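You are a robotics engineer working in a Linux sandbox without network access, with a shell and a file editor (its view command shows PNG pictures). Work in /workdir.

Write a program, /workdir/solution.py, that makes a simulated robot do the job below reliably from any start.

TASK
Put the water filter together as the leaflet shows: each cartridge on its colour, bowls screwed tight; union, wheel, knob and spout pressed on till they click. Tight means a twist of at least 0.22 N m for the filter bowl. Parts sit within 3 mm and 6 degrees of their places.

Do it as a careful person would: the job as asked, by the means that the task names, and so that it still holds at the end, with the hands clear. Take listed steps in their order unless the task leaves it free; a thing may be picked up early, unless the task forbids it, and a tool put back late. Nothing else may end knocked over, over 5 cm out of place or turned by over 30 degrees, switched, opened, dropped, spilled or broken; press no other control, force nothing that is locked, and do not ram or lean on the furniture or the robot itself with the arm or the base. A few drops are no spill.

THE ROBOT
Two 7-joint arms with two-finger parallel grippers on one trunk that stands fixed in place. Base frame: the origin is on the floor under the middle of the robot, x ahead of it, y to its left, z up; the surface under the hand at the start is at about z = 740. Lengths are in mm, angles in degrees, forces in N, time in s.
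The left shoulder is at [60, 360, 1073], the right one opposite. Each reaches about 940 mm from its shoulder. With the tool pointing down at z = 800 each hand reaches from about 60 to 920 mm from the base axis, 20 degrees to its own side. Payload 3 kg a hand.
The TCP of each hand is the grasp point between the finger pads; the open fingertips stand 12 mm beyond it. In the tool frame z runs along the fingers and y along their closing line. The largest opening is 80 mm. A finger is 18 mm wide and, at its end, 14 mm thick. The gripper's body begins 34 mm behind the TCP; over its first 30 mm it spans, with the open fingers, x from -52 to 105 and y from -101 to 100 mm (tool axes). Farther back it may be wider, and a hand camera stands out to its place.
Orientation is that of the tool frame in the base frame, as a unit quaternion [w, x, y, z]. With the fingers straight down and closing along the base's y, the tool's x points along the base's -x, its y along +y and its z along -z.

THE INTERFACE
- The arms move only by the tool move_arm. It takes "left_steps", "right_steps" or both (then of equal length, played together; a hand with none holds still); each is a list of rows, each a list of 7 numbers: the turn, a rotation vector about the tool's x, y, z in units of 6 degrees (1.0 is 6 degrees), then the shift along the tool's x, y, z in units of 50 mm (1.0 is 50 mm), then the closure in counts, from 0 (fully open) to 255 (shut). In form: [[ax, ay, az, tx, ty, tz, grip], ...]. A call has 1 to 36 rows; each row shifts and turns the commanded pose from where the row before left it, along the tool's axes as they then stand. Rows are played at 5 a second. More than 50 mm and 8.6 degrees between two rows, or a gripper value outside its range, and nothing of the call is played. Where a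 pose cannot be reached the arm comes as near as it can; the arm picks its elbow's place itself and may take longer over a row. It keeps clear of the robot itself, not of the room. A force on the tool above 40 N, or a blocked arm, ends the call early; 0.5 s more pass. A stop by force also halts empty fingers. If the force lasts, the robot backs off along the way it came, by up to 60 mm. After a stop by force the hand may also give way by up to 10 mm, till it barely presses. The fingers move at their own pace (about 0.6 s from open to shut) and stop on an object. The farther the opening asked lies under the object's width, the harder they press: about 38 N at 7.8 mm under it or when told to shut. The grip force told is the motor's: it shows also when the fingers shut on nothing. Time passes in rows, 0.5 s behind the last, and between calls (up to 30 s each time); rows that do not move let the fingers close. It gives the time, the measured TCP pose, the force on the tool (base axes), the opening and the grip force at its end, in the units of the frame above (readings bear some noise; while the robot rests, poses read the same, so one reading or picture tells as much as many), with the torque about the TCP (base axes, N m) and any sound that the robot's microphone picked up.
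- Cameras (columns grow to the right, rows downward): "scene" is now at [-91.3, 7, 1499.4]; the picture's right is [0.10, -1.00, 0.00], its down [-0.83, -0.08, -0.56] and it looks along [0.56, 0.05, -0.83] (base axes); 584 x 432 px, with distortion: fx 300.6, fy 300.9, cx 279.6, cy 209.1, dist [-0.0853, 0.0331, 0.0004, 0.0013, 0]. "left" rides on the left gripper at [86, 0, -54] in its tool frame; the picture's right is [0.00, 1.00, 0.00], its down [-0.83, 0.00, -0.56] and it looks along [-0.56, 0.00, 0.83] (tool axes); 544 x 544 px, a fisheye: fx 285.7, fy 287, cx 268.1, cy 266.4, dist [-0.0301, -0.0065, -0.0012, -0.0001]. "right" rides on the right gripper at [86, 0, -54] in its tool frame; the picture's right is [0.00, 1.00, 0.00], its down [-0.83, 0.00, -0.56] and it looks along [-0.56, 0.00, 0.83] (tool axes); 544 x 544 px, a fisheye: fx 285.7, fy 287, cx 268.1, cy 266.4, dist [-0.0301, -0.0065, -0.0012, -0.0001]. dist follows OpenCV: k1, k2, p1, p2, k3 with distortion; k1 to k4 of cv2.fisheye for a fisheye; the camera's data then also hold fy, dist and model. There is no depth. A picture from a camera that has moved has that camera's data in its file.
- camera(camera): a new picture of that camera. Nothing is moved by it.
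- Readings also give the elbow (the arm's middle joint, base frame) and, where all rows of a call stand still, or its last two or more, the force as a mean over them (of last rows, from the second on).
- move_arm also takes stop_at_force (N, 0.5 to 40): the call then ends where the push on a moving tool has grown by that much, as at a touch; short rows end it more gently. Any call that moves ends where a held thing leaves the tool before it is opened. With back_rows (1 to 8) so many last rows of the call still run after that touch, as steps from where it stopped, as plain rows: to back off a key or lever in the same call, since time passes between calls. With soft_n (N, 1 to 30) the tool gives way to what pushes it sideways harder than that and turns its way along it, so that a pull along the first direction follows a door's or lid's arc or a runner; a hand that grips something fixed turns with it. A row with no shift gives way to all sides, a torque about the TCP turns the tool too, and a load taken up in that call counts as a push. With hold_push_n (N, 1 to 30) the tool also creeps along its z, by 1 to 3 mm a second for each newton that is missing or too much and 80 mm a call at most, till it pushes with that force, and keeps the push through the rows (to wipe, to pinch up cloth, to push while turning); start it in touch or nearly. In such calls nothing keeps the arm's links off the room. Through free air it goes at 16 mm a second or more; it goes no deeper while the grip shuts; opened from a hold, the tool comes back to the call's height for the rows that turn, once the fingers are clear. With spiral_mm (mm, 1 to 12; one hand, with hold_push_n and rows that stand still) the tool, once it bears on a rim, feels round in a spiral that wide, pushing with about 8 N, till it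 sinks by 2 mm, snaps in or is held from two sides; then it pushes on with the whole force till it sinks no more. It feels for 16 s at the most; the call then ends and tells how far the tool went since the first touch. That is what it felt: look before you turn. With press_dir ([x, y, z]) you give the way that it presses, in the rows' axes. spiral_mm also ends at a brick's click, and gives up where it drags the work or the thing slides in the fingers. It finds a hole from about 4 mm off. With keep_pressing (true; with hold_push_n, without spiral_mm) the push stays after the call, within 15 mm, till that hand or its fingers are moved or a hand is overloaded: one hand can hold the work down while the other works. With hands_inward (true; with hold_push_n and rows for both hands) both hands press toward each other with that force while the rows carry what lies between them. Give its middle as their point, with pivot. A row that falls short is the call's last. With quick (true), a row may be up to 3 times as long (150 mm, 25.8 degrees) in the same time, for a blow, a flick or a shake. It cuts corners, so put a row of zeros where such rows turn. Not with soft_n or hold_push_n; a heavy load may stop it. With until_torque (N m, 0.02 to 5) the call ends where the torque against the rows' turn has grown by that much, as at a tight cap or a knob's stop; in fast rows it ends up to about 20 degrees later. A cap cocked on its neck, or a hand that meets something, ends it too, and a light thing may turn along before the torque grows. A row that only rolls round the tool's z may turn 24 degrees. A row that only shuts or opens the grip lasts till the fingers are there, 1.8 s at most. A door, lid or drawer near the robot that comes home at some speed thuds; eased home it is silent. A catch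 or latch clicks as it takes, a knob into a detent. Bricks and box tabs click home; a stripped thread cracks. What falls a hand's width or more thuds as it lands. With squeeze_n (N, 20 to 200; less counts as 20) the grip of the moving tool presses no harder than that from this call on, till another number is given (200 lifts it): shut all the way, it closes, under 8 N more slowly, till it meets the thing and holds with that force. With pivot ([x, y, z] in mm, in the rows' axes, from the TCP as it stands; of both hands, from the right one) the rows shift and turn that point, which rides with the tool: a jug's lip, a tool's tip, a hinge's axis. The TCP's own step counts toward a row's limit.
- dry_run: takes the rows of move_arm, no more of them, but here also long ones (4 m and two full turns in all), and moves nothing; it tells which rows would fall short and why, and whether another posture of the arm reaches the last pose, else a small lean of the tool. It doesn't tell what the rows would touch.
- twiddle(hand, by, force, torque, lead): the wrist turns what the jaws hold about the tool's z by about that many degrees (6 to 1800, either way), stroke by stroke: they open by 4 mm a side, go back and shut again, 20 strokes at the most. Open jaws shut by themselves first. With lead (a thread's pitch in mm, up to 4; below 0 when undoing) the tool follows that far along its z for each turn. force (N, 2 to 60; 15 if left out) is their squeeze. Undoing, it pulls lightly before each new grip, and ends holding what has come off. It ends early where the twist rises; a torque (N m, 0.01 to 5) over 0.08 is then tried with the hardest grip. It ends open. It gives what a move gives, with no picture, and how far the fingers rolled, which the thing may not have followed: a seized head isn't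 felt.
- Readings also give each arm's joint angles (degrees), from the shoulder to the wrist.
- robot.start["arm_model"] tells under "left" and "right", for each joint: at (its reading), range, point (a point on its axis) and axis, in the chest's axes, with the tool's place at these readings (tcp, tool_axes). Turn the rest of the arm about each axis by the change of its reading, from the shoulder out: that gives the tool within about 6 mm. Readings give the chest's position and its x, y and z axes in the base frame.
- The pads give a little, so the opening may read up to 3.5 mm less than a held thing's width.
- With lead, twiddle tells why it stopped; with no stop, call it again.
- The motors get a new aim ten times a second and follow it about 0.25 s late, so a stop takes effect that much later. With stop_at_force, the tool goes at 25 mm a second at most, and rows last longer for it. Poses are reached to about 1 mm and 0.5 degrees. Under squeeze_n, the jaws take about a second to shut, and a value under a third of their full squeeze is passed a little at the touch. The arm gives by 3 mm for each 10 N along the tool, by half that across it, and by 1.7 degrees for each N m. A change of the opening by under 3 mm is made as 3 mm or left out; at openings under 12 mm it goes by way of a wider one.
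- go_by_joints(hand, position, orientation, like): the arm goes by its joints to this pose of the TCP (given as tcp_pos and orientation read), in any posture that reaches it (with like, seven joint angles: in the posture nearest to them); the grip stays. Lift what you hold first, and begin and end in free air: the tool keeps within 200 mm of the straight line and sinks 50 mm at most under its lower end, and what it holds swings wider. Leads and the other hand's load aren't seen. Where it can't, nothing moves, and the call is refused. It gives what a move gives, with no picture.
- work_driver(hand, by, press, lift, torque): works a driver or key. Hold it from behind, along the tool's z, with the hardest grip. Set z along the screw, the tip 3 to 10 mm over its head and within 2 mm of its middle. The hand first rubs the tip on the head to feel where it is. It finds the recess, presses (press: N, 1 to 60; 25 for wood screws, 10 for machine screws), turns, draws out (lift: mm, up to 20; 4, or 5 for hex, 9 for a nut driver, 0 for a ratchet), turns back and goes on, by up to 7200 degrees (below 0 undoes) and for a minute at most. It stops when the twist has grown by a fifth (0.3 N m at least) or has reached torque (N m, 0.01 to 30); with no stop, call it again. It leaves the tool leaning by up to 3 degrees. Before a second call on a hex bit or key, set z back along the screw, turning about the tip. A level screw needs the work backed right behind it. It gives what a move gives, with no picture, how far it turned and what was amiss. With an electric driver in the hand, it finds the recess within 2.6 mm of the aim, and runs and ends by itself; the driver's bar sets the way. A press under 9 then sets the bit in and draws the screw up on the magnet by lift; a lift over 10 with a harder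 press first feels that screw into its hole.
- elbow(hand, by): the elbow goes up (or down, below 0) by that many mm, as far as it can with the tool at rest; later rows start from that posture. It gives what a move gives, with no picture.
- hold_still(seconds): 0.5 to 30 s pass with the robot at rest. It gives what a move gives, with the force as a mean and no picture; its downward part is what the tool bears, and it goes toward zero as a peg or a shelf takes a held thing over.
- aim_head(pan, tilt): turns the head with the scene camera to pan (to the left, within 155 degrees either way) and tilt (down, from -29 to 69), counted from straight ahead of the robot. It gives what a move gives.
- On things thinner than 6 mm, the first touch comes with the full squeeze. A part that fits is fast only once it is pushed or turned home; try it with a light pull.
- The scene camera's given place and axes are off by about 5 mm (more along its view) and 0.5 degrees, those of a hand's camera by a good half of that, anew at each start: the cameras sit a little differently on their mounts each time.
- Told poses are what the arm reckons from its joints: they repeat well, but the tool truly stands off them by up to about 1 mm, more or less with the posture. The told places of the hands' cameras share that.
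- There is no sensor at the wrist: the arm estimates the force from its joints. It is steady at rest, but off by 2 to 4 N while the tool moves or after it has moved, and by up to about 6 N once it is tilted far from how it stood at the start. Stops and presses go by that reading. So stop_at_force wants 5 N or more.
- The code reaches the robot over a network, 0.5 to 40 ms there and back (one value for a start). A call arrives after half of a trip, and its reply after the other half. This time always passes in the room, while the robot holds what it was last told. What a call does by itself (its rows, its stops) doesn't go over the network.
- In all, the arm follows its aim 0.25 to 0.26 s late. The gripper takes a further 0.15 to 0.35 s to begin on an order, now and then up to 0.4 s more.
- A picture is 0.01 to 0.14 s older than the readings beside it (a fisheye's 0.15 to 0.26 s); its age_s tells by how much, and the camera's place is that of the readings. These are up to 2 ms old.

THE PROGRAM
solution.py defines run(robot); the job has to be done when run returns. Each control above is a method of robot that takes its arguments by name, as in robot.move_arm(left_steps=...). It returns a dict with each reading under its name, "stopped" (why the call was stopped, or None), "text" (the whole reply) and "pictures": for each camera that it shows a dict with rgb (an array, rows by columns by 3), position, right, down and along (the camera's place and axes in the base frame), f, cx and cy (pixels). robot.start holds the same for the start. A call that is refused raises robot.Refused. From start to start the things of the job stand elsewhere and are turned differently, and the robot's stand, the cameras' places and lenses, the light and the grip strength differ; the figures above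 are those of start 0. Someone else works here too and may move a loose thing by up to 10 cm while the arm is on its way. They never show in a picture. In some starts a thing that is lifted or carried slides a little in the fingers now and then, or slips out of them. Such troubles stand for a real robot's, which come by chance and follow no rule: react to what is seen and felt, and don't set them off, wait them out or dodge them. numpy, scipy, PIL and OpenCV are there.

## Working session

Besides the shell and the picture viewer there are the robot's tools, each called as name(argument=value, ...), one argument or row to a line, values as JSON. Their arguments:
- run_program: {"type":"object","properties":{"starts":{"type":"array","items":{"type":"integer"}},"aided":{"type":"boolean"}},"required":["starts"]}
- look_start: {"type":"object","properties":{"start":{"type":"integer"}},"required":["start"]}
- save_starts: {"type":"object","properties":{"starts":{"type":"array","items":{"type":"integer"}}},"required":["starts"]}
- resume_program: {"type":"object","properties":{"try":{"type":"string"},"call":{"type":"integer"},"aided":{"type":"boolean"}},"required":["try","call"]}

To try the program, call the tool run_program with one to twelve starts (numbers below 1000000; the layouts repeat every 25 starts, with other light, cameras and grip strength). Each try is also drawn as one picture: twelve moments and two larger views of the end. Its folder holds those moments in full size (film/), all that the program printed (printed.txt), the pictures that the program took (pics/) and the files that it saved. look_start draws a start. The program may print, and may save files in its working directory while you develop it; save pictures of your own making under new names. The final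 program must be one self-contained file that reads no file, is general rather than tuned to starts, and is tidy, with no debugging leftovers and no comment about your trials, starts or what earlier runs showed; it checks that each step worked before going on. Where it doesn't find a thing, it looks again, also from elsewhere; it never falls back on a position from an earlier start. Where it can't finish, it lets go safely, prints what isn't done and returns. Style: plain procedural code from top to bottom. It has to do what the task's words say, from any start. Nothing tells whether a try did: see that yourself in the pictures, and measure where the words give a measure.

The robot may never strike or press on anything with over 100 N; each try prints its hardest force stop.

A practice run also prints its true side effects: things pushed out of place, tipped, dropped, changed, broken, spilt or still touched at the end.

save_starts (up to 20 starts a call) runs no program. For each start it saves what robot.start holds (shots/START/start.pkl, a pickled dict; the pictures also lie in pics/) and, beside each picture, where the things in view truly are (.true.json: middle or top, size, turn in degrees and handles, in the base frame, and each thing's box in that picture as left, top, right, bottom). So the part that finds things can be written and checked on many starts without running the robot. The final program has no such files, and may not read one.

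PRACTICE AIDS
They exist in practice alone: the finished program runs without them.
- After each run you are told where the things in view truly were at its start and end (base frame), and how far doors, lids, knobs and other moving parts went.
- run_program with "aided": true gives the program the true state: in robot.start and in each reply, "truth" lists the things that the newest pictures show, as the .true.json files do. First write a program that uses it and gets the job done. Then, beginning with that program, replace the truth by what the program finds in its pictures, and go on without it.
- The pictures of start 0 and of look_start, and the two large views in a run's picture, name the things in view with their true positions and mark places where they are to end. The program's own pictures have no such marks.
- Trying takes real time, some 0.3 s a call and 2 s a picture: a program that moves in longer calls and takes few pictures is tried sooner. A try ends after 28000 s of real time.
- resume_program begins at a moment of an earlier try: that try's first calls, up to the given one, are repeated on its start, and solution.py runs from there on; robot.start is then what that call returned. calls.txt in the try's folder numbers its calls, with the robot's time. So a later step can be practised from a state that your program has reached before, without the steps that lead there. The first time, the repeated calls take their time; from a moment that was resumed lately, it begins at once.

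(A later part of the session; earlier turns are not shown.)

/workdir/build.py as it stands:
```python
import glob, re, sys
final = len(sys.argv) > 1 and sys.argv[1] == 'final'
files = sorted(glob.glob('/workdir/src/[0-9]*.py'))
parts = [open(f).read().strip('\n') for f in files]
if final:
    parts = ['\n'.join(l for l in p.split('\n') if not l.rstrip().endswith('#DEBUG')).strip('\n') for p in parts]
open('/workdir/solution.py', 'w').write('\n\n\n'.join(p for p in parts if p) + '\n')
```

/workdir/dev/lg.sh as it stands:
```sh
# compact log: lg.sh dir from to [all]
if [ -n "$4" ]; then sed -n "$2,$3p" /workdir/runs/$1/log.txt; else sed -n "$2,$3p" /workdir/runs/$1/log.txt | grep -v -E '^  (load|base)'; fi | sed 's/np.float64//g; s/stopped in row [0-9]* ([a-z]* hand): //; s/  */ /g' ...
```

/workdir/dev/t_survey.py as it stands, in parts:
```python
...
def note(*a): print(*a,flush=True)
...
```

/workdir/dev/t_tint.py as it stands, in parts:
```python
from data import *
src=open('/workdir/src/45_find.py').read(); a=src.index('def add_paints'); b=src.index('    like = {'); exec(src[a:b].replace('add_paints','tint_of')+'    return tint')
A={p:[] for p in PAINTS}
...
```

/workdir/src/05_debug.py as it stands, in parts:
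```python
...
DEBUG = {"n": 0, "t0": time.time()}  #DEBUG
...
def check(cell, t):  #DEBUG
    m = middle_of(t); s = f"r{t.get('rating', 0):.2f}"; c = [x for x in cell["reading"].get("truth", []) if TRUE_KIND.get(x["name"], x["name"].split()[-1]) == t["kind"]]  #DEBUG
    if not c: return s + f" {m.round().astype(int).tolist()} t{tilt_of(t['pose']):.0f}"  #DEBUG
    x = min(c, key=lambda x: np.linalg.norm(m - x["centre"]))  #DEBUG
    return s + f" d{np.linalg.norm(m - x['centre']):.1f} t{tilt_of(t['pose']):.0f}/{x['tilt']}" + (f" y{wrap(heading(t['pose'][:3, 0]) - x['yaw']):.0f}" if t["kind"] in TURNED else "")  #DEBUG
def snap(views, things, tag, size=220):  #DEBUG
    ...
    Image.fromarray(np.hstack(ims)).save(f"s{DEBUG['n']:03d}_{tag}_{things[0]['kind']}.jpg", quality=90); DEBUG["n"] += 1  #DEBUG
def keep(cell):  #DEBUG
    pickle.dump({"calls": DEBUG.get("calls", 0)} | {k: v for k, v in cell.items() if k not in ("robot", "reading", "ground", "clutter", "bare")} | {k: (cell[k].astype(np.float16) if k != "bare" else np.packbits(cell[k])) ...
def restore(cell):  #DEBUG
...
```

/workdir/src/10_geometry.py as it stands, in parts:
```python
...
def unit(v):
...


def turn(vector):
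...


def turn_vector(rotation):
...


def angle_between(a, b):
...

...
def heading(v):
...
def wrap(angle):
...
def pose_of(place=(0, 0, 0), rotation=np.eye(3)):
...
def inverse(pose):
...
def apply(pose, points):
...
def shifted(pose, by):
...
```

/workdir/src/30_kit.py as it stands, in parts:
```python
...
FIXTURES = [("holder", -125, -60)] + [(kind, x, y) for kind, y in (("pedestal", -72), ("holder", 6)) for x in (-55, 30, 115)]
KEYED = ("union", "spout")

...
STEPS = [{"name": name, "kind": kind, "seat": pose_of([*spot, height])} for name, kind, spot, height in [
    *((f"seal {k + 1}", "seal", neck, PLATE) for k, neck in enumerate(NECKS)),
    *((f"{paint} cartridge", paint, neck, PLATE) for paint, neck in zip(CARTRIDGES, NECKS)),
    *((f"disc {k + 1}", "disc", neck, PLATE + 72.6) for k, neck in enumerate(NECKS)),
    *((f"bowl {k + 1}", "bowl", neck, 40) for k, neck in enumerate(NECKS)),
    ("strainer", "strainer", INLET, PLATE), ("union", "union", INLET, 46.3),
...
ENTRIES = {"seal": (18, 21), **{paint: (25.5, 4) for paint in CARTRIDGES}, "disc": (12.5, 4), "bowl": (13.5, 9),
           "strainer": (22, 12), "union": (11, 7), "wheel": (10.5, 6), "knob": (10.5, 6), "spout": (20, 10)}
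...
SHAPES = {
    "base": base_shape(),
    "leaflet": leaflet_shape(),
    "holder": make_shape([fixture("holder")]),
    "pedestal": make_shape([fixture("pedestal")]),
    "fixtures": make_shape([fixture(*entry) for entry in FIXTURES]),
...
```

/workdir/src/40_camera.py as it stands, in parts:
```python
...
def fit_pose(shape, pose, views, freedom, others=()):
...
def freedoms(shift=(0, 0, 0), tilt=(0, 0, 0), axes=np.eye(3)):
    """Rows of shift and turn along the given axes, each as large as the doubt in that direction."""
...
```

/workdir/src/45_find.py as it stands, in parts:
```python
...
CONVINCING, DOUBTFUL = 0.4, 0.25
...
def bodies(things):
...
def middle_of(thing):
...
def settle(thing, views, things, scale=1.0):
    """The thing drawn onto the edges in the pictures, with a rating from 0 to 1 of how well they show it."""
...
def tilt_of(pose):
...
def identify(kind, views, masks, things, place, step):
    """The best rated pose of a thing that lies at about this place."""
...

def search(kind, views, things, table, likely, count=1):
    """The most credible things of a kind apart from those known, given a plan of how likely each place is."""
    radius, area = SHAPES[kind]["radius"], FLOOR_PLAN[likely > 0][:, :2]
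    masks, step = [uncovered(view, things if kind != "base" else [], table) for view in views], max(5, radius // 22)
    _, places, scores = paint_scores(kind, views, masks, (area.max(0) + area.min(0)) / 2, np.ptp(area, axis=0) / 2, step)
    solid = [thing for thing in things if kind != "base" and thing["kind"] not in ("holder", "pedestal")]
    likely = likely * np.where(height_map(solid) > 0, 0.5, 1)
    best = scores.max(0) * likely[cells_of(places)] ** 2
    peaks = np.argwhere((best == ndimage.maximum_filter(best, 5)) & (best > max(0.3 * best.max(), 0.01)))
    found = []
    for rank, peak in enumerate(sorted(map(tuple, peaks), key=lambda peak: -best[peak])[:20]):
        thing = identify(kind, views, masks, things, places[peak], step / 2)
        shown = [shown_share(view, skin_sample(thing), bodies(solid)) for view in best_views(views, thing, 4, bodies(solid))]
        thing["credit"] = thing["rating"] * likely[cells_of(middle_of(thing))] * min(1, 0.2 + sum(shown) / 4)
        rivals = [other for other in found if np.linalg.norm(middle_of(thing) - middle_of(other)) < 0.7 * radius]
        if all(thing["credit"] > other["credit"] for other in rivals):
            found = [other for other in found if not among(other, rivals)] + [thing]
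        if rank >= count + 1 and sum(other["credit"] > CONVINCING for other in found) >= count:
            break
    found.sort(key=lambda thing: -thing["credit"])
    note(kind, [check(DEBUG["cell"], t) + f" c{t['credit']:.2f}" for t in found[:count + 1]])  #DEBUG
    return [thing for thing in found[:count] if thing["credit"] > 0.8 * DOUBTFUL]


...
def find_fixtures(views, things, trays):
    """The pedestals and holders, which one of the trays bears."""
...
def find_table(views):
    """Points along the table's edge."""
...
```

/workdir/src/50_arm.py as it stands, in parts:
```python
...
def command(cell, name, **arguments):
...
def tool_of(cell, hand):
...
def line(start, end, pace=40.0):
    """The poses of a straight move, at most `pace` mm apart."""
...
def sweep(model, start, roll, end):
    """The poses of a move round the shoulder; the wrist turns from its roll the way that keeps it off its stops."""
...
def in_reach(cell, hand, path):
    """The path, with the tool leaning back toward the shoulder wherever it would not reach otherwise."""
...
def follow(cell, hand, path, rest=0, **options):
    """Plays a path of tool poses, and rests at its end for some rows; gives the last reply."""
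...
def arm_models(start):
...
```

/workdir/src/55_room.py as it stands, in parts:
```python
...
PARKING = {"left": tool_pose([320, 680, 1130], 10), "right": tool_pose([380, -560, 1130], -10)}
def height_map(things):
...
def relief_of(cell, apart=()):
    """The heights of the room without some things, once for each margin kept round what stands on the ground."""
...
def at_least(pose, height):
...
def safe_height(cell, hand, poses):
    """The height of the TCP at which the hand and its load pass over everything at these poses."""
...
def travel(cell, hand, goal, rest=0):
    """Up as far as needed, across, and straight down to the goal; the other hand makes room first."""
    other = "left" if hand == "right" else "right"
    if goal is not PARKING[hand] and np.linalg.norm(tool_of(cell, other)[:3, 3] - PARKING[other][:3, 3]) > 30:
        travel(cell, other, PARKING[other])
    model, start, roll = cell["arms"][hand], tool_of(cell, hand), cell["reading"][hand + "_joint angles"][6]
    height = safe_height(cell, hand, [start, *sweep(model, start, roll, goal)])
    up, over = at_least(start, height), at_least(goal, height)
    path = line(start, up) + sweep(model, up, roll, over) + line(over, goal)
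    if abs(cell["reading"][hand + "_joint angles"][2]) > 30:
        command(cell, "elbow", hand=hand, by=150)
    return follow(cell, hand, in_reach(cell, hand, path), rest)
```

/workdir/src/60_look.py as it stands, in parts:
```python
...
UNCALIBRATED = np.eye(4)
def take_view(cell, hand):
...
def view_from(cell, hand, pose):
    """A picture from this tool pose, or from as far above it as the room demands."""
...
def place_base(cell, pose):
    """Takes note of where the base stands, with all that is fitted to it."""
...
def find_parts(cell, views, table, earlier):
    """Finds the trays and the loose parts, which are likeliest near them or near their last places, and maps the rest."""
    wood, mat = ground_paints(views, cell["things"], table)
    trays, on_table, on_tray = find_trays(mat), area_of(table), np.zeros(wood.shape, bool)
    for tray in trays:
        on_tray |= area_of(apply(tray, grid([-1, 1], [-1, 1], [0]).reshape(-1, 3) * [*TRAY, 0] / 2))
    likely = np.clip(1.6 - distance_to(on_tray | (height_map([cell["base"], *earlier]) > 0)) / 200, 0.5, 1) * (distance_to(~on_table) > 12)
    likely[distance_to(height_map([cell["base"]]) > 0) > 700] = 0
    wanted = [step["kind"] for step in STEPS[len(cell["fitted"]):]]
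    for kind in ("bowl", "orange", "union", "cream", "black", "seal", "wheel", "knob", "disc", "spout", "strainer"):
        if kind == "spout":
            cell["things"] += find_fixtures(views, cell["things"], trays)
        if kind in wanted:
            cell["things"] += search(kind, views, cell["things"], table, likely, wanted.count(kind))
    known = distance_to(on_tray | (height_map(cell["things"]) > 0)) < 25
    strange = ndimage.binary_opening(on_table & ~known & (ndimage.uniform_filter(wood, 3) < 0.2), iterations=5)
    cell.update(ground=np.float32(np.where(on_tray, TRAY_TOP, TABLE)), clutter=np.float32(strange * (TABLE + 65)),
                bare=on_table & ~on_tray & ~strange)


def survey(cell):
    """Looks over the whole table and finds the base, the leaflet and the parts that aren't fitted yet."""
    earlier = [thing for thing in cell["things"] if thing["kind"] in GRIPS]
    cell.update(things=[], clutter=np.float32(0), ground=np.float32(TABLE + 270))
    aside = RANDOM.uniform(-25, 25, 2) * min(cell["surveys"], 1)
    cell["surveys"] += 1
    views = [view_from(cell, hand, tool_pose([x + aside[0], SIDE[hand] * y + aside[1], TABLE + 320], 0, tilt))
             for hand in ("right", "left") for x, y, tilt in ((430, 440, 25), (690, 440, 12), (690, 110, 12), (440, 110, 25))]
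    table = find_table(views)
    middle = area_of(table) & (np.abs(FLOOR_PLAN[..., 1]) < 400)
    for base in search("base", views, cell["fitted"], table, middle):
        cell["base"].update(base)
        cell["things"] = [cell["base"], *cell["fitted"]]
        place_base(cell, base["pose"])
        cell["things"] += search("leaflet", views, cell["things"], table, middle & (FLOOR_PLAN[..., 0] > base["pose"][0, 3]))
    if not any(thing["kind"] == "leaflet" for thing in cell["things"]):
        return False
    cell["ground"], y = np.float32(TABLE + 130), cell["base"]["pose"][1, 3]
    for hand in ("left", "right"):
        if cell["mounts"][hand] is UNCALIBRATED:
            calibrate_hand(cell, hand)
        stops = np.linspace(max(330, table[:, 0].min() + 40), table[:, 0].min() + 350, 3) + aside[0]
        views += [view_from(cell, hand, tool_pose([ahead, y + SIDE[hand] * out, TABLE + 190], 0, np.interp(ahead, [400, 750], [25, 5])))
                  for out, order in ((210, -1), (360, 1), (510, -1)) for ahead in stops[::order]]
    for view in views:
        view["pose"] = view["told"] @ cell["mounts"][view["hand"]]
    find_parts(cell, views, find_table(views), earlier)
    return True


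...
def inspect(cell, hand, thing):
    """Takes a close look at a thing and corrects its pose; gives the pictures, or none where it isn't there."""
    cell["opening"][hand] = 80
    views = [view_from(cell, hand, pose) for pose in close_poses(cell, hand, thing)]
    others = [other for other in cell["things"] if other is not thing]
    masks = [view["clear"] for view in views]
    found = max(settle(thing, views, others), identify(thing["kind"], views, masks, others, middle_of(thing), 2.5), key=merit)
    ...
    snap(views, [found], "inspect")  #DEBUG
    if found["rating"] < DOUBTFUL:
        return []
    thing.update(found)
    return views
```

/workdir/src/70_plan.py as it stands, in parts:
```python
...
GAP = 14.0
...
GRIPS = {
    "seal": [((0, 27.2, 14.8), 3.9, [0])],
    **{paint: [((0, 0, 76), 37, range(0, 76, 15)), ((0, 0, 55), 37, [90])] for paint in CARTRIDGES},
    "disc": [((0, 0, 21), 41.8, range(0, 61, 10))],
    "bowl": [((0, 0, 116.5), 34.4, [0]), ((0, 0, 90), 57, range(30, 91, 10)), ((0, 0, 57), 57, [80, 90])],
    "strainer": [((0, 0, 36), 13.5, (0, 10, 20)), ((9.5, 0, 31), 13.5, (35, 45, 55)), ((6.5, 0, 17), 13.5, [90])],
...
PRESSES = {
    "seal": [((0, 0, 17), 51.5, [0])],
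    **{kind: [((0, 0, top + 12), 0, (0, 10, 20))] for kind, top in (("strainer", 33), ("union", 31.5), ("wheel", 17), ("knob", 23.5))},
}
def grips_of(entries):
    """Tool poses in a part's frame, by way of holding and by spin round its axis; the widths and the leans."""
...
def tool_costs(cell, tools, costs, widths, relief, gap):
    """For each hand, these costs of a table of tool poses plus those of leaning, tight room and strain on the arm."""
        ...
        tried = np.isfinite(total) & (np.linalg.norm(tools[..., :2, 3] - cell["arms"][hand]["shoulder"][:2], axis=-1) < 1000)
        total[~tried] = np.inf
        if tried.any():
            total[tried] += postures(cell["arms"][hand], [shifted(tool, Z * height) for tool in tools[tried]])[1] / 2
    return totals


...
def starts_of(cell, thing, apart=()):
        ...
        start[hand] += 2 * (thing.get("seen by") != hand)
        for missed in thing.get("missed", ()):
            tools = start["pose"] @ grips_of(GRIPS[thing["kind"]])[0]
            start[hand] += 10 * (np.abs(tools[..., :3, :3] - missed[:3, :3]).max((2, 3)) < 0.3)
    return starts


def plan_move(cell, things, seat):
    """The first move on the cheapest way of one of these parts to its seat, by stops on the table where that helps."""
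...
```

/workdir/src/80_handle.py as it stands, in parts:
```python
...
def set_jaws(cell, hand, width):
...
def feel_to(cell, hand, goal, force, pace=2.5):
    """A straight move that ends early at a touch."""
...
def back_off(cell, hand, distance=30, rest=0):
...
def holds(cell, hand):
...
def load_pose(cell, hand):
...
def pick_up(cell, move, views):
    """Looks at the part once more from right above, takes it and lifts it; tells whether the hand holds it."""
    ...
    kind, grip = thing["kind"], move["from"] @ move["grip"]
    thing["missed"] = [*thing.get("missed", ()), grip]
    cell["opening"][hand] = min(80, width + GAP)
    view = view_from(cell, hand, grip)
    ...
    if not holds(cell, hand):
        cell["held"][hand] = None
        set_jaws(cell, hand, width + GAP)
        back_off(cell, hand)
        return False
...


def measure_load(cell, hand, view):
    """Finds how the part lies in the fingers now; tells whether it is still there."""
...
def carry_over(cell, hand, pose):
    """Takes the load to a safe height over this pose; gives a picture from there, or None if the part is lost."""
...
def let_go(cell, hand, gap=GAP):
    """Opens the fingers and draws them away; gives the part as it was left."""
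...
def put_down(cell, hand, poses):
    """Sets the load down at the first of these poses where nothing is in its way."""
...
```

```bash
cd /workdir; python - <<'E'
import re
def sub(f, a, b, n=1):
    s=open(f).read(); assert s.count(a)>=1, (f,a); open(f,'w').write(s.replace(a,b) if n==0 else s.replace(a,b,n))
# --- hints and refuted places
f='src/45_find.py'
sub(f,'''def search(kind, views, things, table, likely, count=1):
    """The most credible things of a kind apart from those known, given a plan of how likely each place is."""''',
'''def search(kind, views, things, table, likely, count=1, hints=()):
    """The most credible things of a kind apart from those known, given a plan of likely places and some to try first."""''')
sub(f,'''    for rank, peak in enumerate(sorted(map(tuple, peaks), key=lambda peak: -best[peak])[:20]):
        thing = identify(kind, views, masks, things, places[peak], step / 2)''',
'''    for rank, place in enumerate([*hints, *places[tuple(peaks.T)][np.argsort(-best[tuple(peaks.T)])[:20]]]):
        thing = identify(kind, views, masks, things, place, step / 2)''')
sub(f,'if rank >= count + 1 and','if rank > count + len(hints) and')
sub('src/30_kit.py','''KEYED = ("union", "spout")''','''SPOUT_STAND = pose_of([-60, -50, 0], turn(Z * -90))
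KEYED = ("union", "spout")''')
f='src/60_look.py'
sub(f,'''    for kind in ("bowl", "orange", "union", "cream", "black", "seal", "wheel", "knob", "disc", "spout", "strainer"):
        if kind == "spout":
            cell["things"] += find_fixtures(views, cell["things"], trays)
        if kind in wanted:
            cell["things"] += search(kind, views, cell["things"], table, likely, wanted.count(kind))
''','''    stands = [{"kind": "spout", "pose": tray @ pose_of(rotation=turn(Z * yaw)) @ SPOUT_STAND} for tray in trays for yaw in (0, 180)]
    for kind in ("bowl", "orange", "union", "cream", "black", "seal", "wheel", "knob", "disc", "spout", "strainer"):
        if kind == "spout":
            cell["things"] += find_fixtures(views, cell["things"], trays)
        if kind in wanted:
            hints = [middle_of(thing)[:2] for thing in earlier + stands if thing["kind"] == kind]
            refuted = height_map(thing for thing in cell["refuted"] if thing["kind"] == kind) > 0
            doubt = np.where(ndimage.binary_dilation(refuted, iterations=10), 0.65, 1)
            cell["things"] += search(kind, views, cell["things"], table, likely * doubt, wanted.count(kind), hints)
''')
sub(f,'''earlier = [thing for thing in cell["things"] if thing["kind"] in GRIPS]''','''earlier = [thing for thing in cell["things"] if thing["kind"] in GRIPS and "seat" not in thing]''')
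sub(f,'''    if found["rating"] < DOUBTFUL:
        return []
''','''    if found["rating"] < DOUBTFUL:
        cell["refuted"].append(thing)
        return []
''')
# --- grips
f='src/70_plan.py'
sub(f,'''"bowl": [((0, 0, 116.5), 34.4, [0]), ((0, 0, 90), 57, range(30, 91, 10)), ((0, 0, 57), 57, [80, 90])],''',
'''"bowl": [((0, 0, 116.5), 34.4, [0]), ((0, 0, 92), 57, range(30, 91, 10))],''')
sub(f,'''        for missed in thing.get("missed", ()):
            tools = start["pose"] @ grips_of(GRIPS[thing["kind"]])[0]
            start[hand] += 10 * (np.abs(tools[..., :3, :3] - missed[:3, :3]).max((2, 3)) < 0.3)
''','''        for missed in cell["missed"]:
            gaps = np.abs(start["pose"] @ grips_of(GRIPS[thing["kind"]])[0] - missed)
            start[hand] += 10 * (gaps < [0.3, 0.3, 0.3, 15]).all((2, 3))
''')
f='src/80_handle.py'
sub(f,'''    thing["missed"] = [*thing.get("missed", ()), grip]
''','')
sub(f,'''        cell["held"][hand] = None
        set_jaws(cell, hand, width + GAP)''','''        cell["held"][hand] = None
        cell["missed"].append(grip)
        set_jaws(cell, hand, width + GAP)''')
f='src/55_room.py'
sub(f,'''    model, start, roll = cell["arms"][hand], tool_of(cell, hand), cell["reading"][hand + "_joint angles"][6]
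    height = safe_height(cell, hand, [start, *sweep(model, start, roll, goal)])
    up, over = at_least(start, height), at_least(goal, height)
    path = line(start, up) + sweep(model, up, roll, over) + line(over, goal)
    if abs(cell["reading"][hand + "_joint angles"][2]) > 30:
        command(cell, "elbow", hand=hand, by=150)
    return follow(cell, hand, in_reach(cell, hand, path), rest)
''','''    if abs(cell["reading"][hand + "_joint angles"][2]) > 30:
        command(cell, "elbow", hand=hand, by=150)
    for extra in (0, 70):
        model, start, roll = cell["arms"][hand], tool_of(cell, hand), cell["reading"][hand + "_joint angles"][6]
        height = safe_height(cell, hand, [start, *sweep(model, start, roll, goal)]) + extra
        up, over = at_least(start, height), at_least(goal, height)
        path = line(start, up) + sweep(model, up, roll, over) + line(over, shifted(goal, Z * extra))
        if "force" not in str(follow(cell, hand, in_reach(cell, hand, path), rest)["stopped"]):
            break
        cell["unsure"] = True
''')
E
cat > src/85_fit.py <<'E'
# ---------------------------------------------------------------------------
# Fitting a part to the base.
# ---------------------------------------------------------------------------

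CLICKING = ("union", "wheel", "knob", "spout")
TIGHT = 0.3


def seat_of(cell, step):
    return cell["base"]["pose"] @ step["seat"]


def measure_base(cell, hand, view):
    """Corrects the base's pose by a picture; tells whether the picture shows it there."""
    load = cell["held"][hand]
    others = bodies(cell["things"][1:]) + ([(SHAPES[load["kind"]], load_pose(cell, hand))] if load else [])
    fits = [fit_pose(SHAPES["base"], cell["base"]["pose"], [view], scale * freedoms((1, 1, 0.5), (0, 0, 0.4)), others) for scale in (1, 3)]
    pose, matched = max(fits, key=lambda fit: fit[1])
    note("  base", (pose - cell["base"]["pose"])[:3, 3], round(wrap(heading(pose[:3, 0]) - heading(cell["base"]["pose"][:3, 0])), 2), [round(float(f[1]), 2) for f in fits])  #DEBUG
    if matched > DOUBTFUL:
        place_base(cell, pose)
    return matched > DOUBTFUL


def measure_seat(cell, step, views):
    """Where a part has to go: a disc follows the top of its cartridge, which has some play."""
    seat = seat_of(cell, step)
    if step["kind"] == "disc":
        host = min(cell["fitted"][3:6], key=lambda thing: np.linalg.norm(middle_of(thing) - seat[:3, 3]))
        others = bodies(other for other in cell["things"] if other is not host)
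        pose, matched = fit_pose(SHAPES[host["kind"]], host["pose"], views, freedoms((0.7, 0.7, 0), (0.5, 0.5, 0)), others)
        offset = (apply(pose, [0, 0, 85]) - seat[:3, 3]) * [1, 1, 0]
        note("  host", offset, round(matched, 2))  #DEBUG
        if matched > DOUBTFUL and np.linalg.norm(offset) < 4:
            seat = shifted(seat, offset)
    return seat


def height_over(cell, hand, seat):
    return load_pose(cell, hand)[2, 3] - seat[2, 3]


def downward(cell, hand):
    return (tool_of(cell, hand)[:3, :3].T @ -Z).tolist()


def insert(cell, hand, step, spin):
    """Brings the load over its seat and lowers it in, feeling round for it where it misses; gives the seat or None."""
    kind, (entry, release) = step["kind"], ENTRIES[step["kind"]]
    above = carry_over(cell, hand, seat_of(cell, step) @ spin)
    if above is None or not measure_base(cell, hand, above):
        return None
    for attempt in range(4):
        seat = measure_seat(cell, step, [above]) @ spin
        goal = seat @ inverse(cell["held"][hand]["grasp"])
        over = shifted(goal, Z * max(entry + 7, tool_of(cell, hand)[2, 3] - goal[2, 3] - 10))
        path = line(tool_of(cell, hand), over, 5) + line(over, shifted(goal, Z * (entry + 7)), 5)
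        blocked = follow(cell, hand, in_reach(cell, hand, path), rest=4, stop_at_force=8)["stopped"]
        if blocked:
            note(" blocked", height_over(cell, hand, seat), blocked[:70])  #DEBUG
            back_off(cell, hand, 12, rest=4)
        view = take_view(cell, hand)
        if not (measure_load(cell, hand, view) and measure_base(cell, hand, view)):
            return None
        snap([above, view], [{"kind": kind, "pose": load_pose(cell, hand)}, cell["base"]], "hover")  #DEBUG
        if blocked:
            continue
        seat = measure_seat(cell, step, [view]) @ spin
        goal = seat @ inverse(cell["held"][hand]["grasp"])
        over = shifted(goal, Z * (entry + 4))
        path = line(tool_of(cell, hand), over, 2) + line(over, shifted(goal, Z * (15 if kind == "seal" else -4)), 1.5 if kind == "seal" else 2)
        cell["clicks"] = 0
        follow(cell, hand, path, stop_at_force=5 if kind == "seal" else 8)
        note(" insert", load_pose(cell, hand)[:3, 3] - seat[:3, 3], cell["reading"][hand + "_wrist_force"], cell["clicks"])  #DEBUG
        if release < height_over(cell, hand, seat) < entry - 3:
            feel_to(cell, hand, shifted(goal, -8 * Z), 18)
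            note(" harder", load_pose(cell, hand)[:3, 3] - seat[:3, 3])  #DEBUG
        elif release < height_over(cell, hand, seat) and attempt > 0:
            follow(cell, hand, [tool_of(cell, hand)], rest=4, hold_push_n=10, spiral_mm=4, press_dir=downward(cell, hand))
            note(" spiral", load_pose(cell, hand)[:3, 3] - seat[:3, 3], cell["reading"]["stopped"])  #DEBUG
        if not holds(cell, hand):
            return None
        if height_over(cell, hand, seat) <= release:
            return seat
        back_off(cell, hand, max(4, entry + 7 - height_over(cell, hand, seat)))
    return None


def pressing_pose(cell, hand, kind, pose, along=None):
    """The tool pose in which the fingertips bear on a part, if need be with their closing line along a direction."""
    grips, widths, leans = grips_of(PRESSES[kind])
    tools = pose @ grips
    costs = (leans[:, None] / 10) ** 2 + np.abs(tools[..., :3, :3] - tool_of(cell, hand)[:3, :3]).max((2, 3))
    if along is not None:
        costs += 12 * (1 - (tools[..., :3, 1] @ unit(along)) ** 2)
    costs = tool_costs(cell, tools, costs, widths, relief_of(cell), 0)[hand]
    return tools.reshape(-1, 4, 4)[costs.argmin()] if np.isfinite(costs.min()) else None


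def hover(cell, hand, tool, height):
    """Takes the empty hand from a safe height to a little above a tool pose; tells whether it got there."""
    travel(cell, hand, at_least(tool, max(safe_height(cell, hand, [tool]), tool[2, 3] + height)))
    return not feel_to(cell, hand, shifted(tool, Z * height), 8, 5)["stopped"]


def press(cell, hand, kind, seat, force):
    """Presses a part home with the tips of the shut fingers; gives how far above its seat they left it."""
    tool = pressing_pose(cell, hand, kind, seat)
    if tool is None:
        return np.inf
    set_jaws(cell, hand, 0)
    if hover(cell, hand, tool, ENTRIES[kind][1] + 6):
        feel_to(cell, hand, shifted(tool, -12 * Z), force, 1.5)
    height = tool_of(cell, hand)[2, 3] - tool[2, 3]
    note(" press", tool_of(cell, hand)[:3, 3] - tool[:3, 3], cell["reading"][hand + "_wrist_force"], cell["clicks"])  #DEBUG
    back_off(cell, hand, 35)
    return height


def work_seal_down(cell, hand, seat, along):
    """Pushes a seal down its neck with a fingertip on either side, circling a little; gives how high it is left."""
    tool = pressing_pose(cell, hand, "seal", seat, along)
    if tool is None:
        return np.inf
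    set_jaws(cell, hand, PRESSES["seal"][0][1])
    hover(cell, hand, tool, 21)
    for push in (20, 28, 30):
        middle = shifted(tool, Z * (tool_of(cell, hand)[2, 3] - tool[2, 3]))
        circle = [shifted(middle, turn(Z * angle) @ [1.2, 0, 0]) for angle in range(0, 720, 60)]
        follow(cell, hand, [*circle, middle], hold_push_n=push)
        height = tool_of(cell, hand)[2, 3] - tool[2, 3]
        note(" work", tool_of(cell, hand)[:3, 3] - tool[:3, 3], cell["reading"][hand + "_wrist_force"])  #DEBUG
        if height < 1:
            break
    back_off(cell, hand, 35)
    return height


def look_at_fit(cell, hand, step, heights=(0,), scale=0.4):
    """The part as a picture from above shows it, looked for at these heights over its seat."""
    set_jaws(cell, hand, max(cell["opening"][hand], 60))
    view = view_from(cell, hand, tool_of(cell, hand))
    measure_base(cell, hand, view)
    guesses = [{"kind": step["kind"], "pose": shifted(seat_of(cell, step), Z * height)} for height in heights]
    found = max((settle(guess, [view], cell["things"], scale) for guess in guesses), key=lambda thing: thing["rating"])
    note(" seen", (found["pose"] - seat_of(cell, step))[:3, 3], check(cell, found), misfit_of(cell, step, found)[1])  #DEBUG
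    snap([view], [found], "fit")  #DEBUG
    return found


def misfit_of(cell, step, thing):
    """How far a thing is from a step's seat, in mm and in degrees."""
    seat, pose = seat_of(cell, step), thing["pose"]
    angle = np.linalg.norm(turn_vector(pose[:3, :3] @ seat[:3, :3].T)) if step["kind"] in KEYED else tilt_of(pose)
    return np.linalg.norm(middle_of(thing) - apply(seat, SHAPES[step["kind"]]["middle"])), angle


def sits(cell, step, thing):
    distance, angle = misfit_of(cell, step, thing)
    return thing["rating"] > DOUBTFUL and distance < 2.9 and angle < 5


def centre_seal(cell, hand, seat, offset):
    """Nudges a seal that rides on its neck's rim to the middle, with a finger on either side."""
    tool = pressing_pose(cell, hand, "seal", seat, offset)
    if tool is not None:
        set_jaws(cell, hand, 70)
        if hover(cell, hand, tool, 12):
            set_jaws(cell, hand, 57.5)
            set_jaws(cell, hand, 64)
        back_off(cell, hand)


def home_seal(cell, hand, step):
    """Works a seal down to the foot of its neck; gives it as last seen, and whether the fingertips felt it home."""
    along = None
    for _ in range(4):
        home = work_seal_down(cell, hand, seat_of(cell, step), along) < 2
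        found = look_at_fit(cell, hand, step, (0, 5, 10, 16), 0.6)
        if found["rating"] < DOUBTFUL or (home and sits(cell, step, found)):
            break
        offset = (found["pose"] - seat_of(cell, step))[:3, 3]
        along = (found["pose"][:3, 2] if tilt_of(found["pose"]) > 3 else offset) * [1, 1, 0]
        if offset[2] > 8:
            centre_seal(cell, hand, seat_of(cell, step), along)
    return found, home


def screw_tight(cell, hand, seat):
    """Turns the bowl till its twist has twice risen to the torque asked for; a bowl that binds early is undone again."""
    stops = 0
    for _ in range(5):
        reply = command(cell, "twiddle", hand=hand, by=90 if stops else 900, force=30, torque=TIGHT, lead=3)
        note(" twiddle", height_over(cell, hand, seat), reply.get("fingers rolled"), reply.get("strokes"), reply[hand + "_wrist_torque"])  #DEBUG
        stops += "rose to the torque" in str(reply["stopped"])
        if stops == 2:
            break
    if stops == 2 and height_over(cell, hand, seat) > 2.5:
        command(cell, "twiddle", hand=hand, by=-720, force=40, torque=2 * TIGHT, lead=-3)
        return False
    return stops == 2


def fit(cell, hand, step, spin):
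    """Fits the load; tells whether it is home and fast. The hand keeps a part that didn't go in."""
    kind = step["kind"]
    seat = insert(cell, hand, step, spin)
    if seat is None:
        return False
    if kind in CLICKING and not cell["clicks"]:
        feel_to(cell, hand, shifted(tool_of(cell, hand), -Z * (28 if kind == "spout" else 16)), 27, 1.5)
        note(" push", load_pose(cell, hand)[:3, 3] - seat[:3, 3], cell["reading"][hand + "_wrist_force"], cell["clicks"])  #DEBUG
    height = height_over(cell, hand, seat)
    fast = screw_tight(cell, hand, seat) if kind == "bowl" else True
    let_go(cell, hand, GAP if kind == "bowl" else 7)
    if kind == "strainer" and height > 2:
        fast = press(cell, hand, kind, seat_of(cell, step), 10) < 2.5
    for _ in range(2):
        if kind in CLICKING and kind in PRESSES and not cell["clicks"]:
            press(cell, hand, kind, seat_of(cell, step), 32)
    found, fast = home_seal(cell, hand, step) if kind == "seal" else (look_at_fit(cell, hand, step), fast)
    found["fast"] = fast and (cell["clicks"] > 0 or kind not in CLICKING)
    if found["fast"] and sits(cell, step, found):
        return True
    cell["things"].append(found)
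    return False
E
cat > src/90_job.py <<'E'
# ---------------------------------------------------------------------------
# The job.
# ---------------------------------------------------------------------------

TRIES = 10


def advance(cell, step):
    """Makes one move toward a step; tells whether the step is done. What surprises it calls for a new survey."""
    if cell["unsure"] and not survey(cell):
        return False
    cell["unsure"], seat = False, seat_of(cell, step)
    parts = [thing for thing in cell["things"] if thing["kind"] == step["kind"] and "seat" not in thing]
    if not parts:
        cell["unsure"] = True
        return False
    thing = min(parts, key=lambda part: np.linalg.norm(middle_of(part) - seat[:3, 3]))
    move = plan_move(cell, [thing] if "fast" in thing else parts, seat)
    thing = move.get("thing", thing)
    hand = thing["seen by"] = move.get("hand", "left" if middle_of(thing)[1] > 0 else "right")
    views = inspect(cell, hand, thing)
    if not views:
        cell["unsure"] = True
        return False
    if thing.pop("fast", False) and sits(cell, step, thing):
        cell["things"] = [other for other in cell["things"] if other is not thing]
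        return True
    move = plan_move(cell, [thing], seat)
    if np.isfinite(move["cost"]): note(step["name"], move["hand"], "cost", move["cost"], "lean", angle_between(move["grip"][:3, 2], -Z), "seat" if move["seats"] else move["to"][:3, 3], "t", cell["reading"]["time_s"], round(time.time() - DEBUG["t0"]))  #DEBUG
    if not np.isfinite(move["cost"]):
        note("no plan")  #DEBUG
        cell["unsure"] = True
    if move.get("hand") != hand or not pick_up(cell, move, views):
        return False
    if move["seats"] and fit(cell, hand, step, inverse(seat) @ move["to"]):
        return True
    if holds(cell, hand):
        cell["unsure"] |= move["seats"]
        put_down(cell, hand, [move["from"]] if move["seats"] else [move["to"], move["from"]])
    cell["unsure"] |= cell["held"][hand] is not None
    cell["held"][hand] = None
    return False


def run(robot):
    if "arm_model" not in robot.start: robot.start["arm_model"] = pickle.load(open("/workdir/shots/1/start.pkl", "rb"))["arm_model"]  #DEBUG
    cell = {"robot": robot, "reading": dict(robot.start), "arms": arm_models(robot.start), "opening": dict.fromkeys(SIDE, 80),
            "held": dict.fromkeys(SIDE), "mounts": dict.fromkeys(SIDE, UNCALIBRATED), "base": {"seat": np.eye(4)}, "fitted": [],
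            "things": [], "refuted": [], "missed": [], "surveys": 0, "unsure": True, "clicks": 0}
    restore(cell); DEBUG["cell"] = cell  #DEBUG
    for step in STEPS:
        if [s["name"] for s in STEPS].index(step["name"]) < len(cell["fitted"]): continue  #DEBUG
        note("==", step["name"], "call", DEBUG.get("calls")); keep(cell)  #DEBUG
        if not any(advance(cell, step) for _ in range(TRIES)):
            break
        cell["fitted"].append({"kind": step["kind"], "seat": step["seat"], "pose": seat_of(cell, step)})
        cell["things"].append(cell["fitted"][-1])
    for hand in SIDE:
        travel(cell, hand, PARKING[hand])
    undone = [step["name"] for step in STEPS[len(cell["fitted"]):]]
    print("Not done: " + ", ".join(undone) if undone else "The filter is assembled.")
    note("END", undone, cell["reading"]["time_s"], round(time.time() - DEBUG["t0"]))  #DEBUG
E
python build.py; python -c "import solution"; echo /workdir/runs/028_start1/cell12.pkl.gz > resume.txt; sed -n 593,597p runs/028_start1/calls.txt | cut -c1-150
```

```text
593 1527.0 s move_arm
594 1529.0 s move_arm
595 1529.0 s camera
596 1533.7 s move_arm
597 1533.7 s camera
```

resume_program(
  try="028_start1",
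  call=595,
  aided=true,
)

```text
start 1: the program ran to its end; ended at 1742 s after 123 calls; force stops 0; side effects: none; picture: runs/032_start1/film.png
truly, at the start (base frame, mm): filter base middle [470.0, 67.0, 770.0], turned 9.0 degrees; bowl seal middle [417.0, 287.0, 758.0], turned -88.0 degrees; sediment cartridge middle [502.0, 465.0, 790.0], turned 139.0 degrees; centring disc middle [415.0, 365.0, 760.0], turned -88.0 degrees; bowl seal middle [502.0, 289.0, 758.0], turned -88.0 degrees; carbon cartridge middle [624.0, 464.0, 790.0], turned -88.0 degrees; centring disc middle [326.0, 362.0, 759.0], turned 43.0 degrees; bowl seal middle [587.0, 291.0, 758.0], turned -88.0 degrees; mineral cartridge middle [421.0, 477.0, 790.0], turned -47.0 degrees; centring disc middle [561.0, 360.0, 759.0], turned 86.0 degrees; inlet strainer middle [514.0, 354.0, 764.0], turned 76.0 degrees; filter bowl middle [353.0, -234.0, 776.0], turned 35.0 degrees; filter bowl middle [488.0, -389.0, 776.0], turned -147.0 degrees; filter bowl middle [596.0, -289.0, 777.0], turned 74.0 degrees; hose union middle [341.0, 455.0, 764.0], turned 109.0 degrees; month wheel middle [504.0, -283.0, 756.0], turned -133.0 degrees
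truly, at the end (base frame, mm): filter base middle [468.0, 67.0, 770.0], turned 9.0 degrees; bowl seal middle [373.0, 83.0, 777.0], turned 146.0 degrees; sediment cartridge middle [374.0, 82.0, 817.0], turned 133.0 degrees; centring disc middle [555.0, 111.0, 859.0], turned -4.0 degrees; bowl seal middle [464.0, 96.0, 777.0], turned -154.0 degrees; carbon cartridge middle [464.0, 97.0, 817.0], turned -139.0 degrees; centring disc middle [373.0, 82.0, 859.0], turned 11.0 degrees; bowl seal middle [556.0, 111.0, 777.0], turned -171.0 degrees; mineral cartridge middle [555.0, 111.0, 817.0], turned -108.0 degrees; centring disc middle [464.0, 97.0, 859.0], turned 5.0 degrees; filter bowl middle [464.0, 96.0, 837.0], turned -133.0 degrees; filter bowl middle [492.0, -393.0, 776.0], turned -149.0 degrees; filter bowl middle [373.0, 82.0, 837.0], turned -9.0 degrees; hose union middle [344.0, 5.0, 802.0], turned 9.0 degrees; month wheel middle [430.0, 18.0, 790.0], turned 161.0 degrees; flow knob middle [520.0, 33.0, 793.0], turned 110.0 degrees
The filter is assembled.
```

```bash
cd /workdir; sh dev/lg.sh 032_start1 1 200; ls runs/032_start1 | head -50 | tr '\n' ' '
```

```text
== strainer call 595
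inspect left strainer r0.33 d1.4 t1/0
strainer left cost 3.1 lean 20.0 seat t 1482.3 159
 pregrasp r0.27 d1.4 t1/0 moved [-0.2 -0.5 0.1] paint 0.6 0.6
 down [ 0.1 -0.3 -0.8] None
 shut 12.8 36.9 of 13.5
 insert [-0.2 -0.3 1.3] [-2.1, 1.6, 2.3] 0
 seen [ 0.7 0.4 -0.1] r0.39 d2.3 t1/0 0.8
== union call 620
inspect left union r0.59 d0.9 t1/0 y-0
union left cost 4.8 lean 20.0 seat t 1530.9 221
 pregrasp r0.58 d0.9 t1/0 y-0 moved [ 0. -0. -0.] paint 0.9 0.9
 down [-0.9 -0.2 -0.3] None
 shut 33.1 37.0 of 33.8
 insert [ 0.1 -0. -0.6] [-1.1, 2.6, 2.1] 0
 ! move_arm snap the force on the tool changed by as much as was asked; the commanded pose now lies on the row's line, as far along as the tool got
 push [-0.7 -0.2 -4.8] [-4.6, 3.5, 4.3] 1
 seen [ 0.6 0.5 -0.3] r0.45 d1.1 t1/0 y0 0.6
== wheel call 640
inspect right wheel r0.52 d0.4 t2/0
wheel right cost 2.2 lean 20.0 seat t 1582.8 290
 pregrasp r0.54 d1.0 t1/0 moved [-0.4 -0.1 0.4] paint 0.9 0.9
 down [-0.2 0.5 6.9] the force on the tool change
 shut 45.4 0.0 of 31.8
inspect right wheel r0.52 d0.5 t1/0
wheel right cost 2.7 lean 20.0 seat t 1606.6 311
 pregrasp r0.53 d1.0 t0/0 moved [-0.2 -0.2 0.5] paint 0.9 0.9
 down [-0.3 0. 0.5] None
 shut 31.0 37.1 of 31.8
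 insert [-0.3 1. 0.8] [-0.6, 2.7, 1.7] 0
 ! move_arm snap the force on the tool changed by as much as was asked; the commanded pose now lies on the row's line, as far along as the tool got
 push [-0.3 1.1 -1.6] [-0.7, 4.5, 2.0] 1
 seen [ 0. 0.1 -0.4] r0.50 d1.2 t0/0 0.3
== knob call 674
inspect right knob r0.40 d1.8 t1/0
knob right cost 2.2 lean 20.0 seat t 1649.1 373
 pregrasp r0.39 [496, -205, 759] t1 moved [-0.1 -0. 0.3] paint 0.9 0.8
 down [-0.6 -0.1 0.5] None
 shut 23.8 37.6 of 25.2
 insert [ 0.4 -0.9 1.8] [-1.6, 0.9, 2.1] 0
 ! move_arm snap the force on the tool changed by as much as was asked; the commanded pose now lies on the row's line, as far along as the tool got
 push [ 0.3 -0.9 0.6] [-1.5, -0.8, 1.4] 1
 seen [-0.1 1.3 -1. ] r0.41 d1.1 t1/0 1.1
== spout call 694
inspect left spout r0.36 [401, -328, 814] t2
spout left cost 0.0 lean 0.0 seat t 1699.2 445
 pregrasp r0.35 [400, -328, 814] t2 moved [-0. 0. 0.] paint 0.5 0.5
 down [ 0.7 0.3 -0.2] None
 shut 9.8 37.3 of 9.8
 insert [ 0.5 -0.3 1.3] [-1.5, 1.1, 2.1] 0
 ! move_arm snap the force on the tool changed by as much as was asked; the commanded pose now lies on the row's line, as far along as the tool got
 push [ 0.6 -1. -0.2] [-1.6, 2.1, 2.0] 1
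 seen [0.4 0.1 0.2] r0.50 [603, 16, 846] t0 0.2
END [] 1742.2 508
calls.txt cell12.pkl.gz cell13.pkl.gz cell14.pkl.gz cell15.pkl.gz cell16.pkl.gz film film.png log.txt pics printed.txt s000_inspect_strainer.jpg s001_pregrasp_strainer.jpg s002_hover_strainer.jpg s003_fit_strainer.jpg s004_inspect_union.jpg s005_pregrasp_union.jpg s006_hover_union.jpg s007_fit_union.jpg s008_inspect_wheel.jpg s009_pregrasp_wheel.jpg s010_inspect_wheel.jpg s011_pregrasp_wheel.jpg s012_hover_wheel.jpg s013_fit_wheel.jpg s014_inspect_knob.jpg s015_pregrasp_knob.jpg s016_hover_knob.jpg s017_fit_knob.jpg s018_inspect_spout.jpg s019_pregrasp_spout.jpg s020_hover_spout.jpg s021_fit_spout.jpg solution.py 
```

View /workdir/runs/032_start1/film.png

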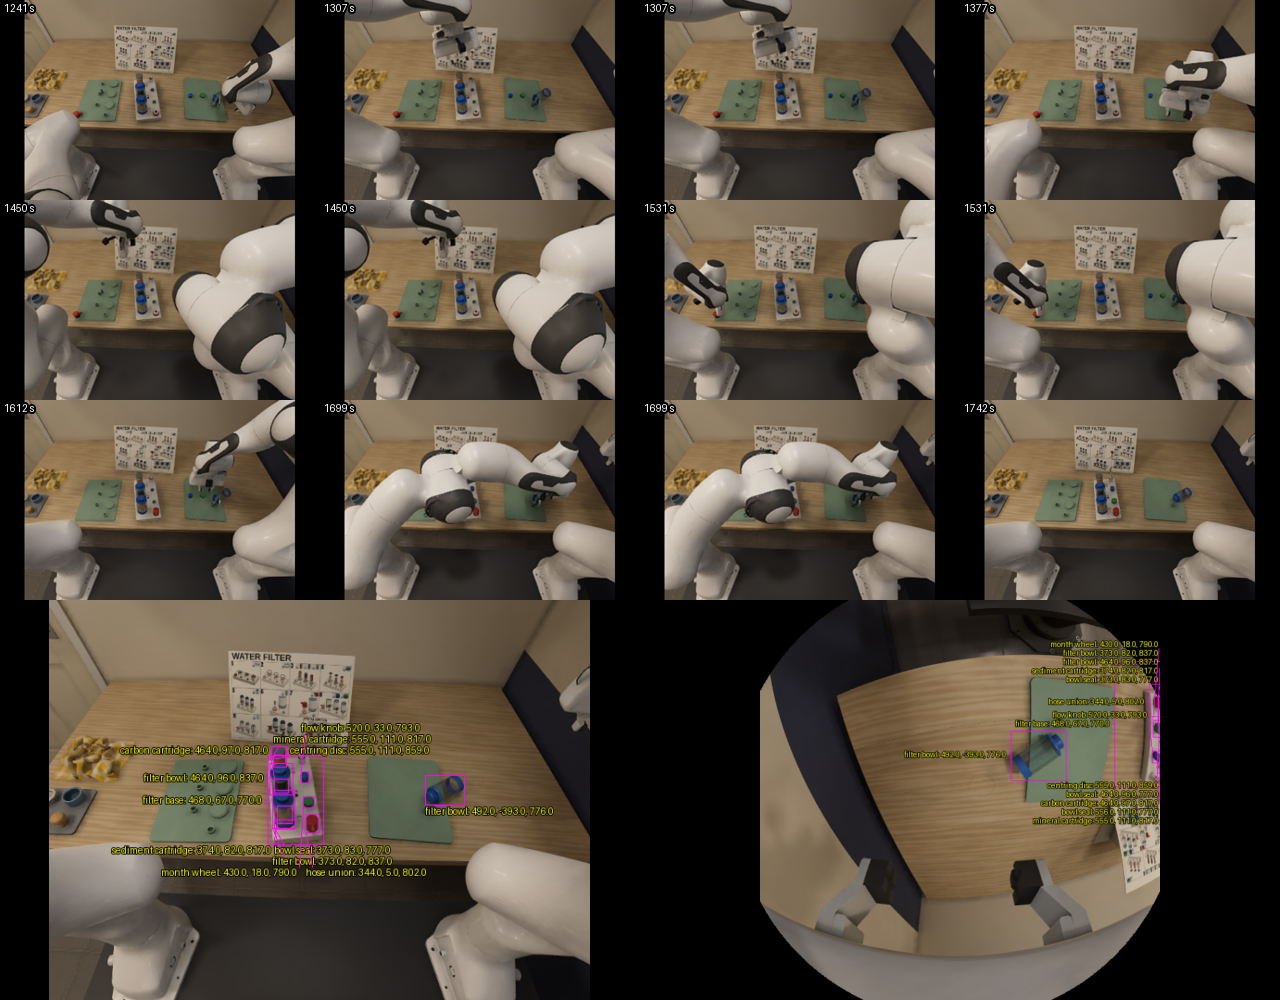

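```bash
cd /workdir; rm resume.txt; python - <<'E'
def sub(f, a, b, n=1):
    s=open(f).read(); assert s.count(a)>=1, (f,a); open(f,'w').write(s.replace(a,b) if n==0 else s.replace(a,b,n))
sub('src/05_debug.py','def keep(cell):','def keep(cell, name=None):')
sub('src/05_debug.py','''gzip.open(f"cell{len(cell['fitted'])}.pkl.gz", "wb"))''','''gzip.open(f"cell{name or len(cell['fitted'])}.pkl.gz", "wb"))''')
sub('src/60_look.py','''    find_parts(cell, views, find_table(views), earlier)
''','''    find_parts(cell, views, find_table(views), earlier)
    note("surveyed call", DEBUG.get("calls"), cell["reading"]["time_s"], round(time.time() - DEBUG["t0"])); keep(cell, f"S{cell['surveys']}")  #DEBUG
''')
sub('src/90_job.py','''    for step in STEPS:
''','''    if os.path.exists("/workdir/stop.txt"): return print(survey(cell))  #DEBUG
    for step in STEPS:
''')
sub('src/70_plan.py','''        total[~tried] = np.inf
''','''        total += np.where(tried, np.maximum(-SIDE[hand] * tools[..., 1, 3] - 100, 0) / 200, np.inf)
''')
sub('src/05_debug.py','''c = [x for x in cell["reading"].get("truth", []) if''','''c = [x for x in cell["reading"].get("truth", []) + (DEBUG.get("truth0", []) if not cell["fitted"] else []) if''')
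sub('src/90_job.py','''restore(cell); DEBUG["cell"] = cell''','''restore(cell); DEBUG["cell"] = cell; DEBUG["truth0"] = list(robot.start.get("truth", []))''')
E
touch stop.txt; python build.py; python -c "import solution"
```

```text
(no output)
```

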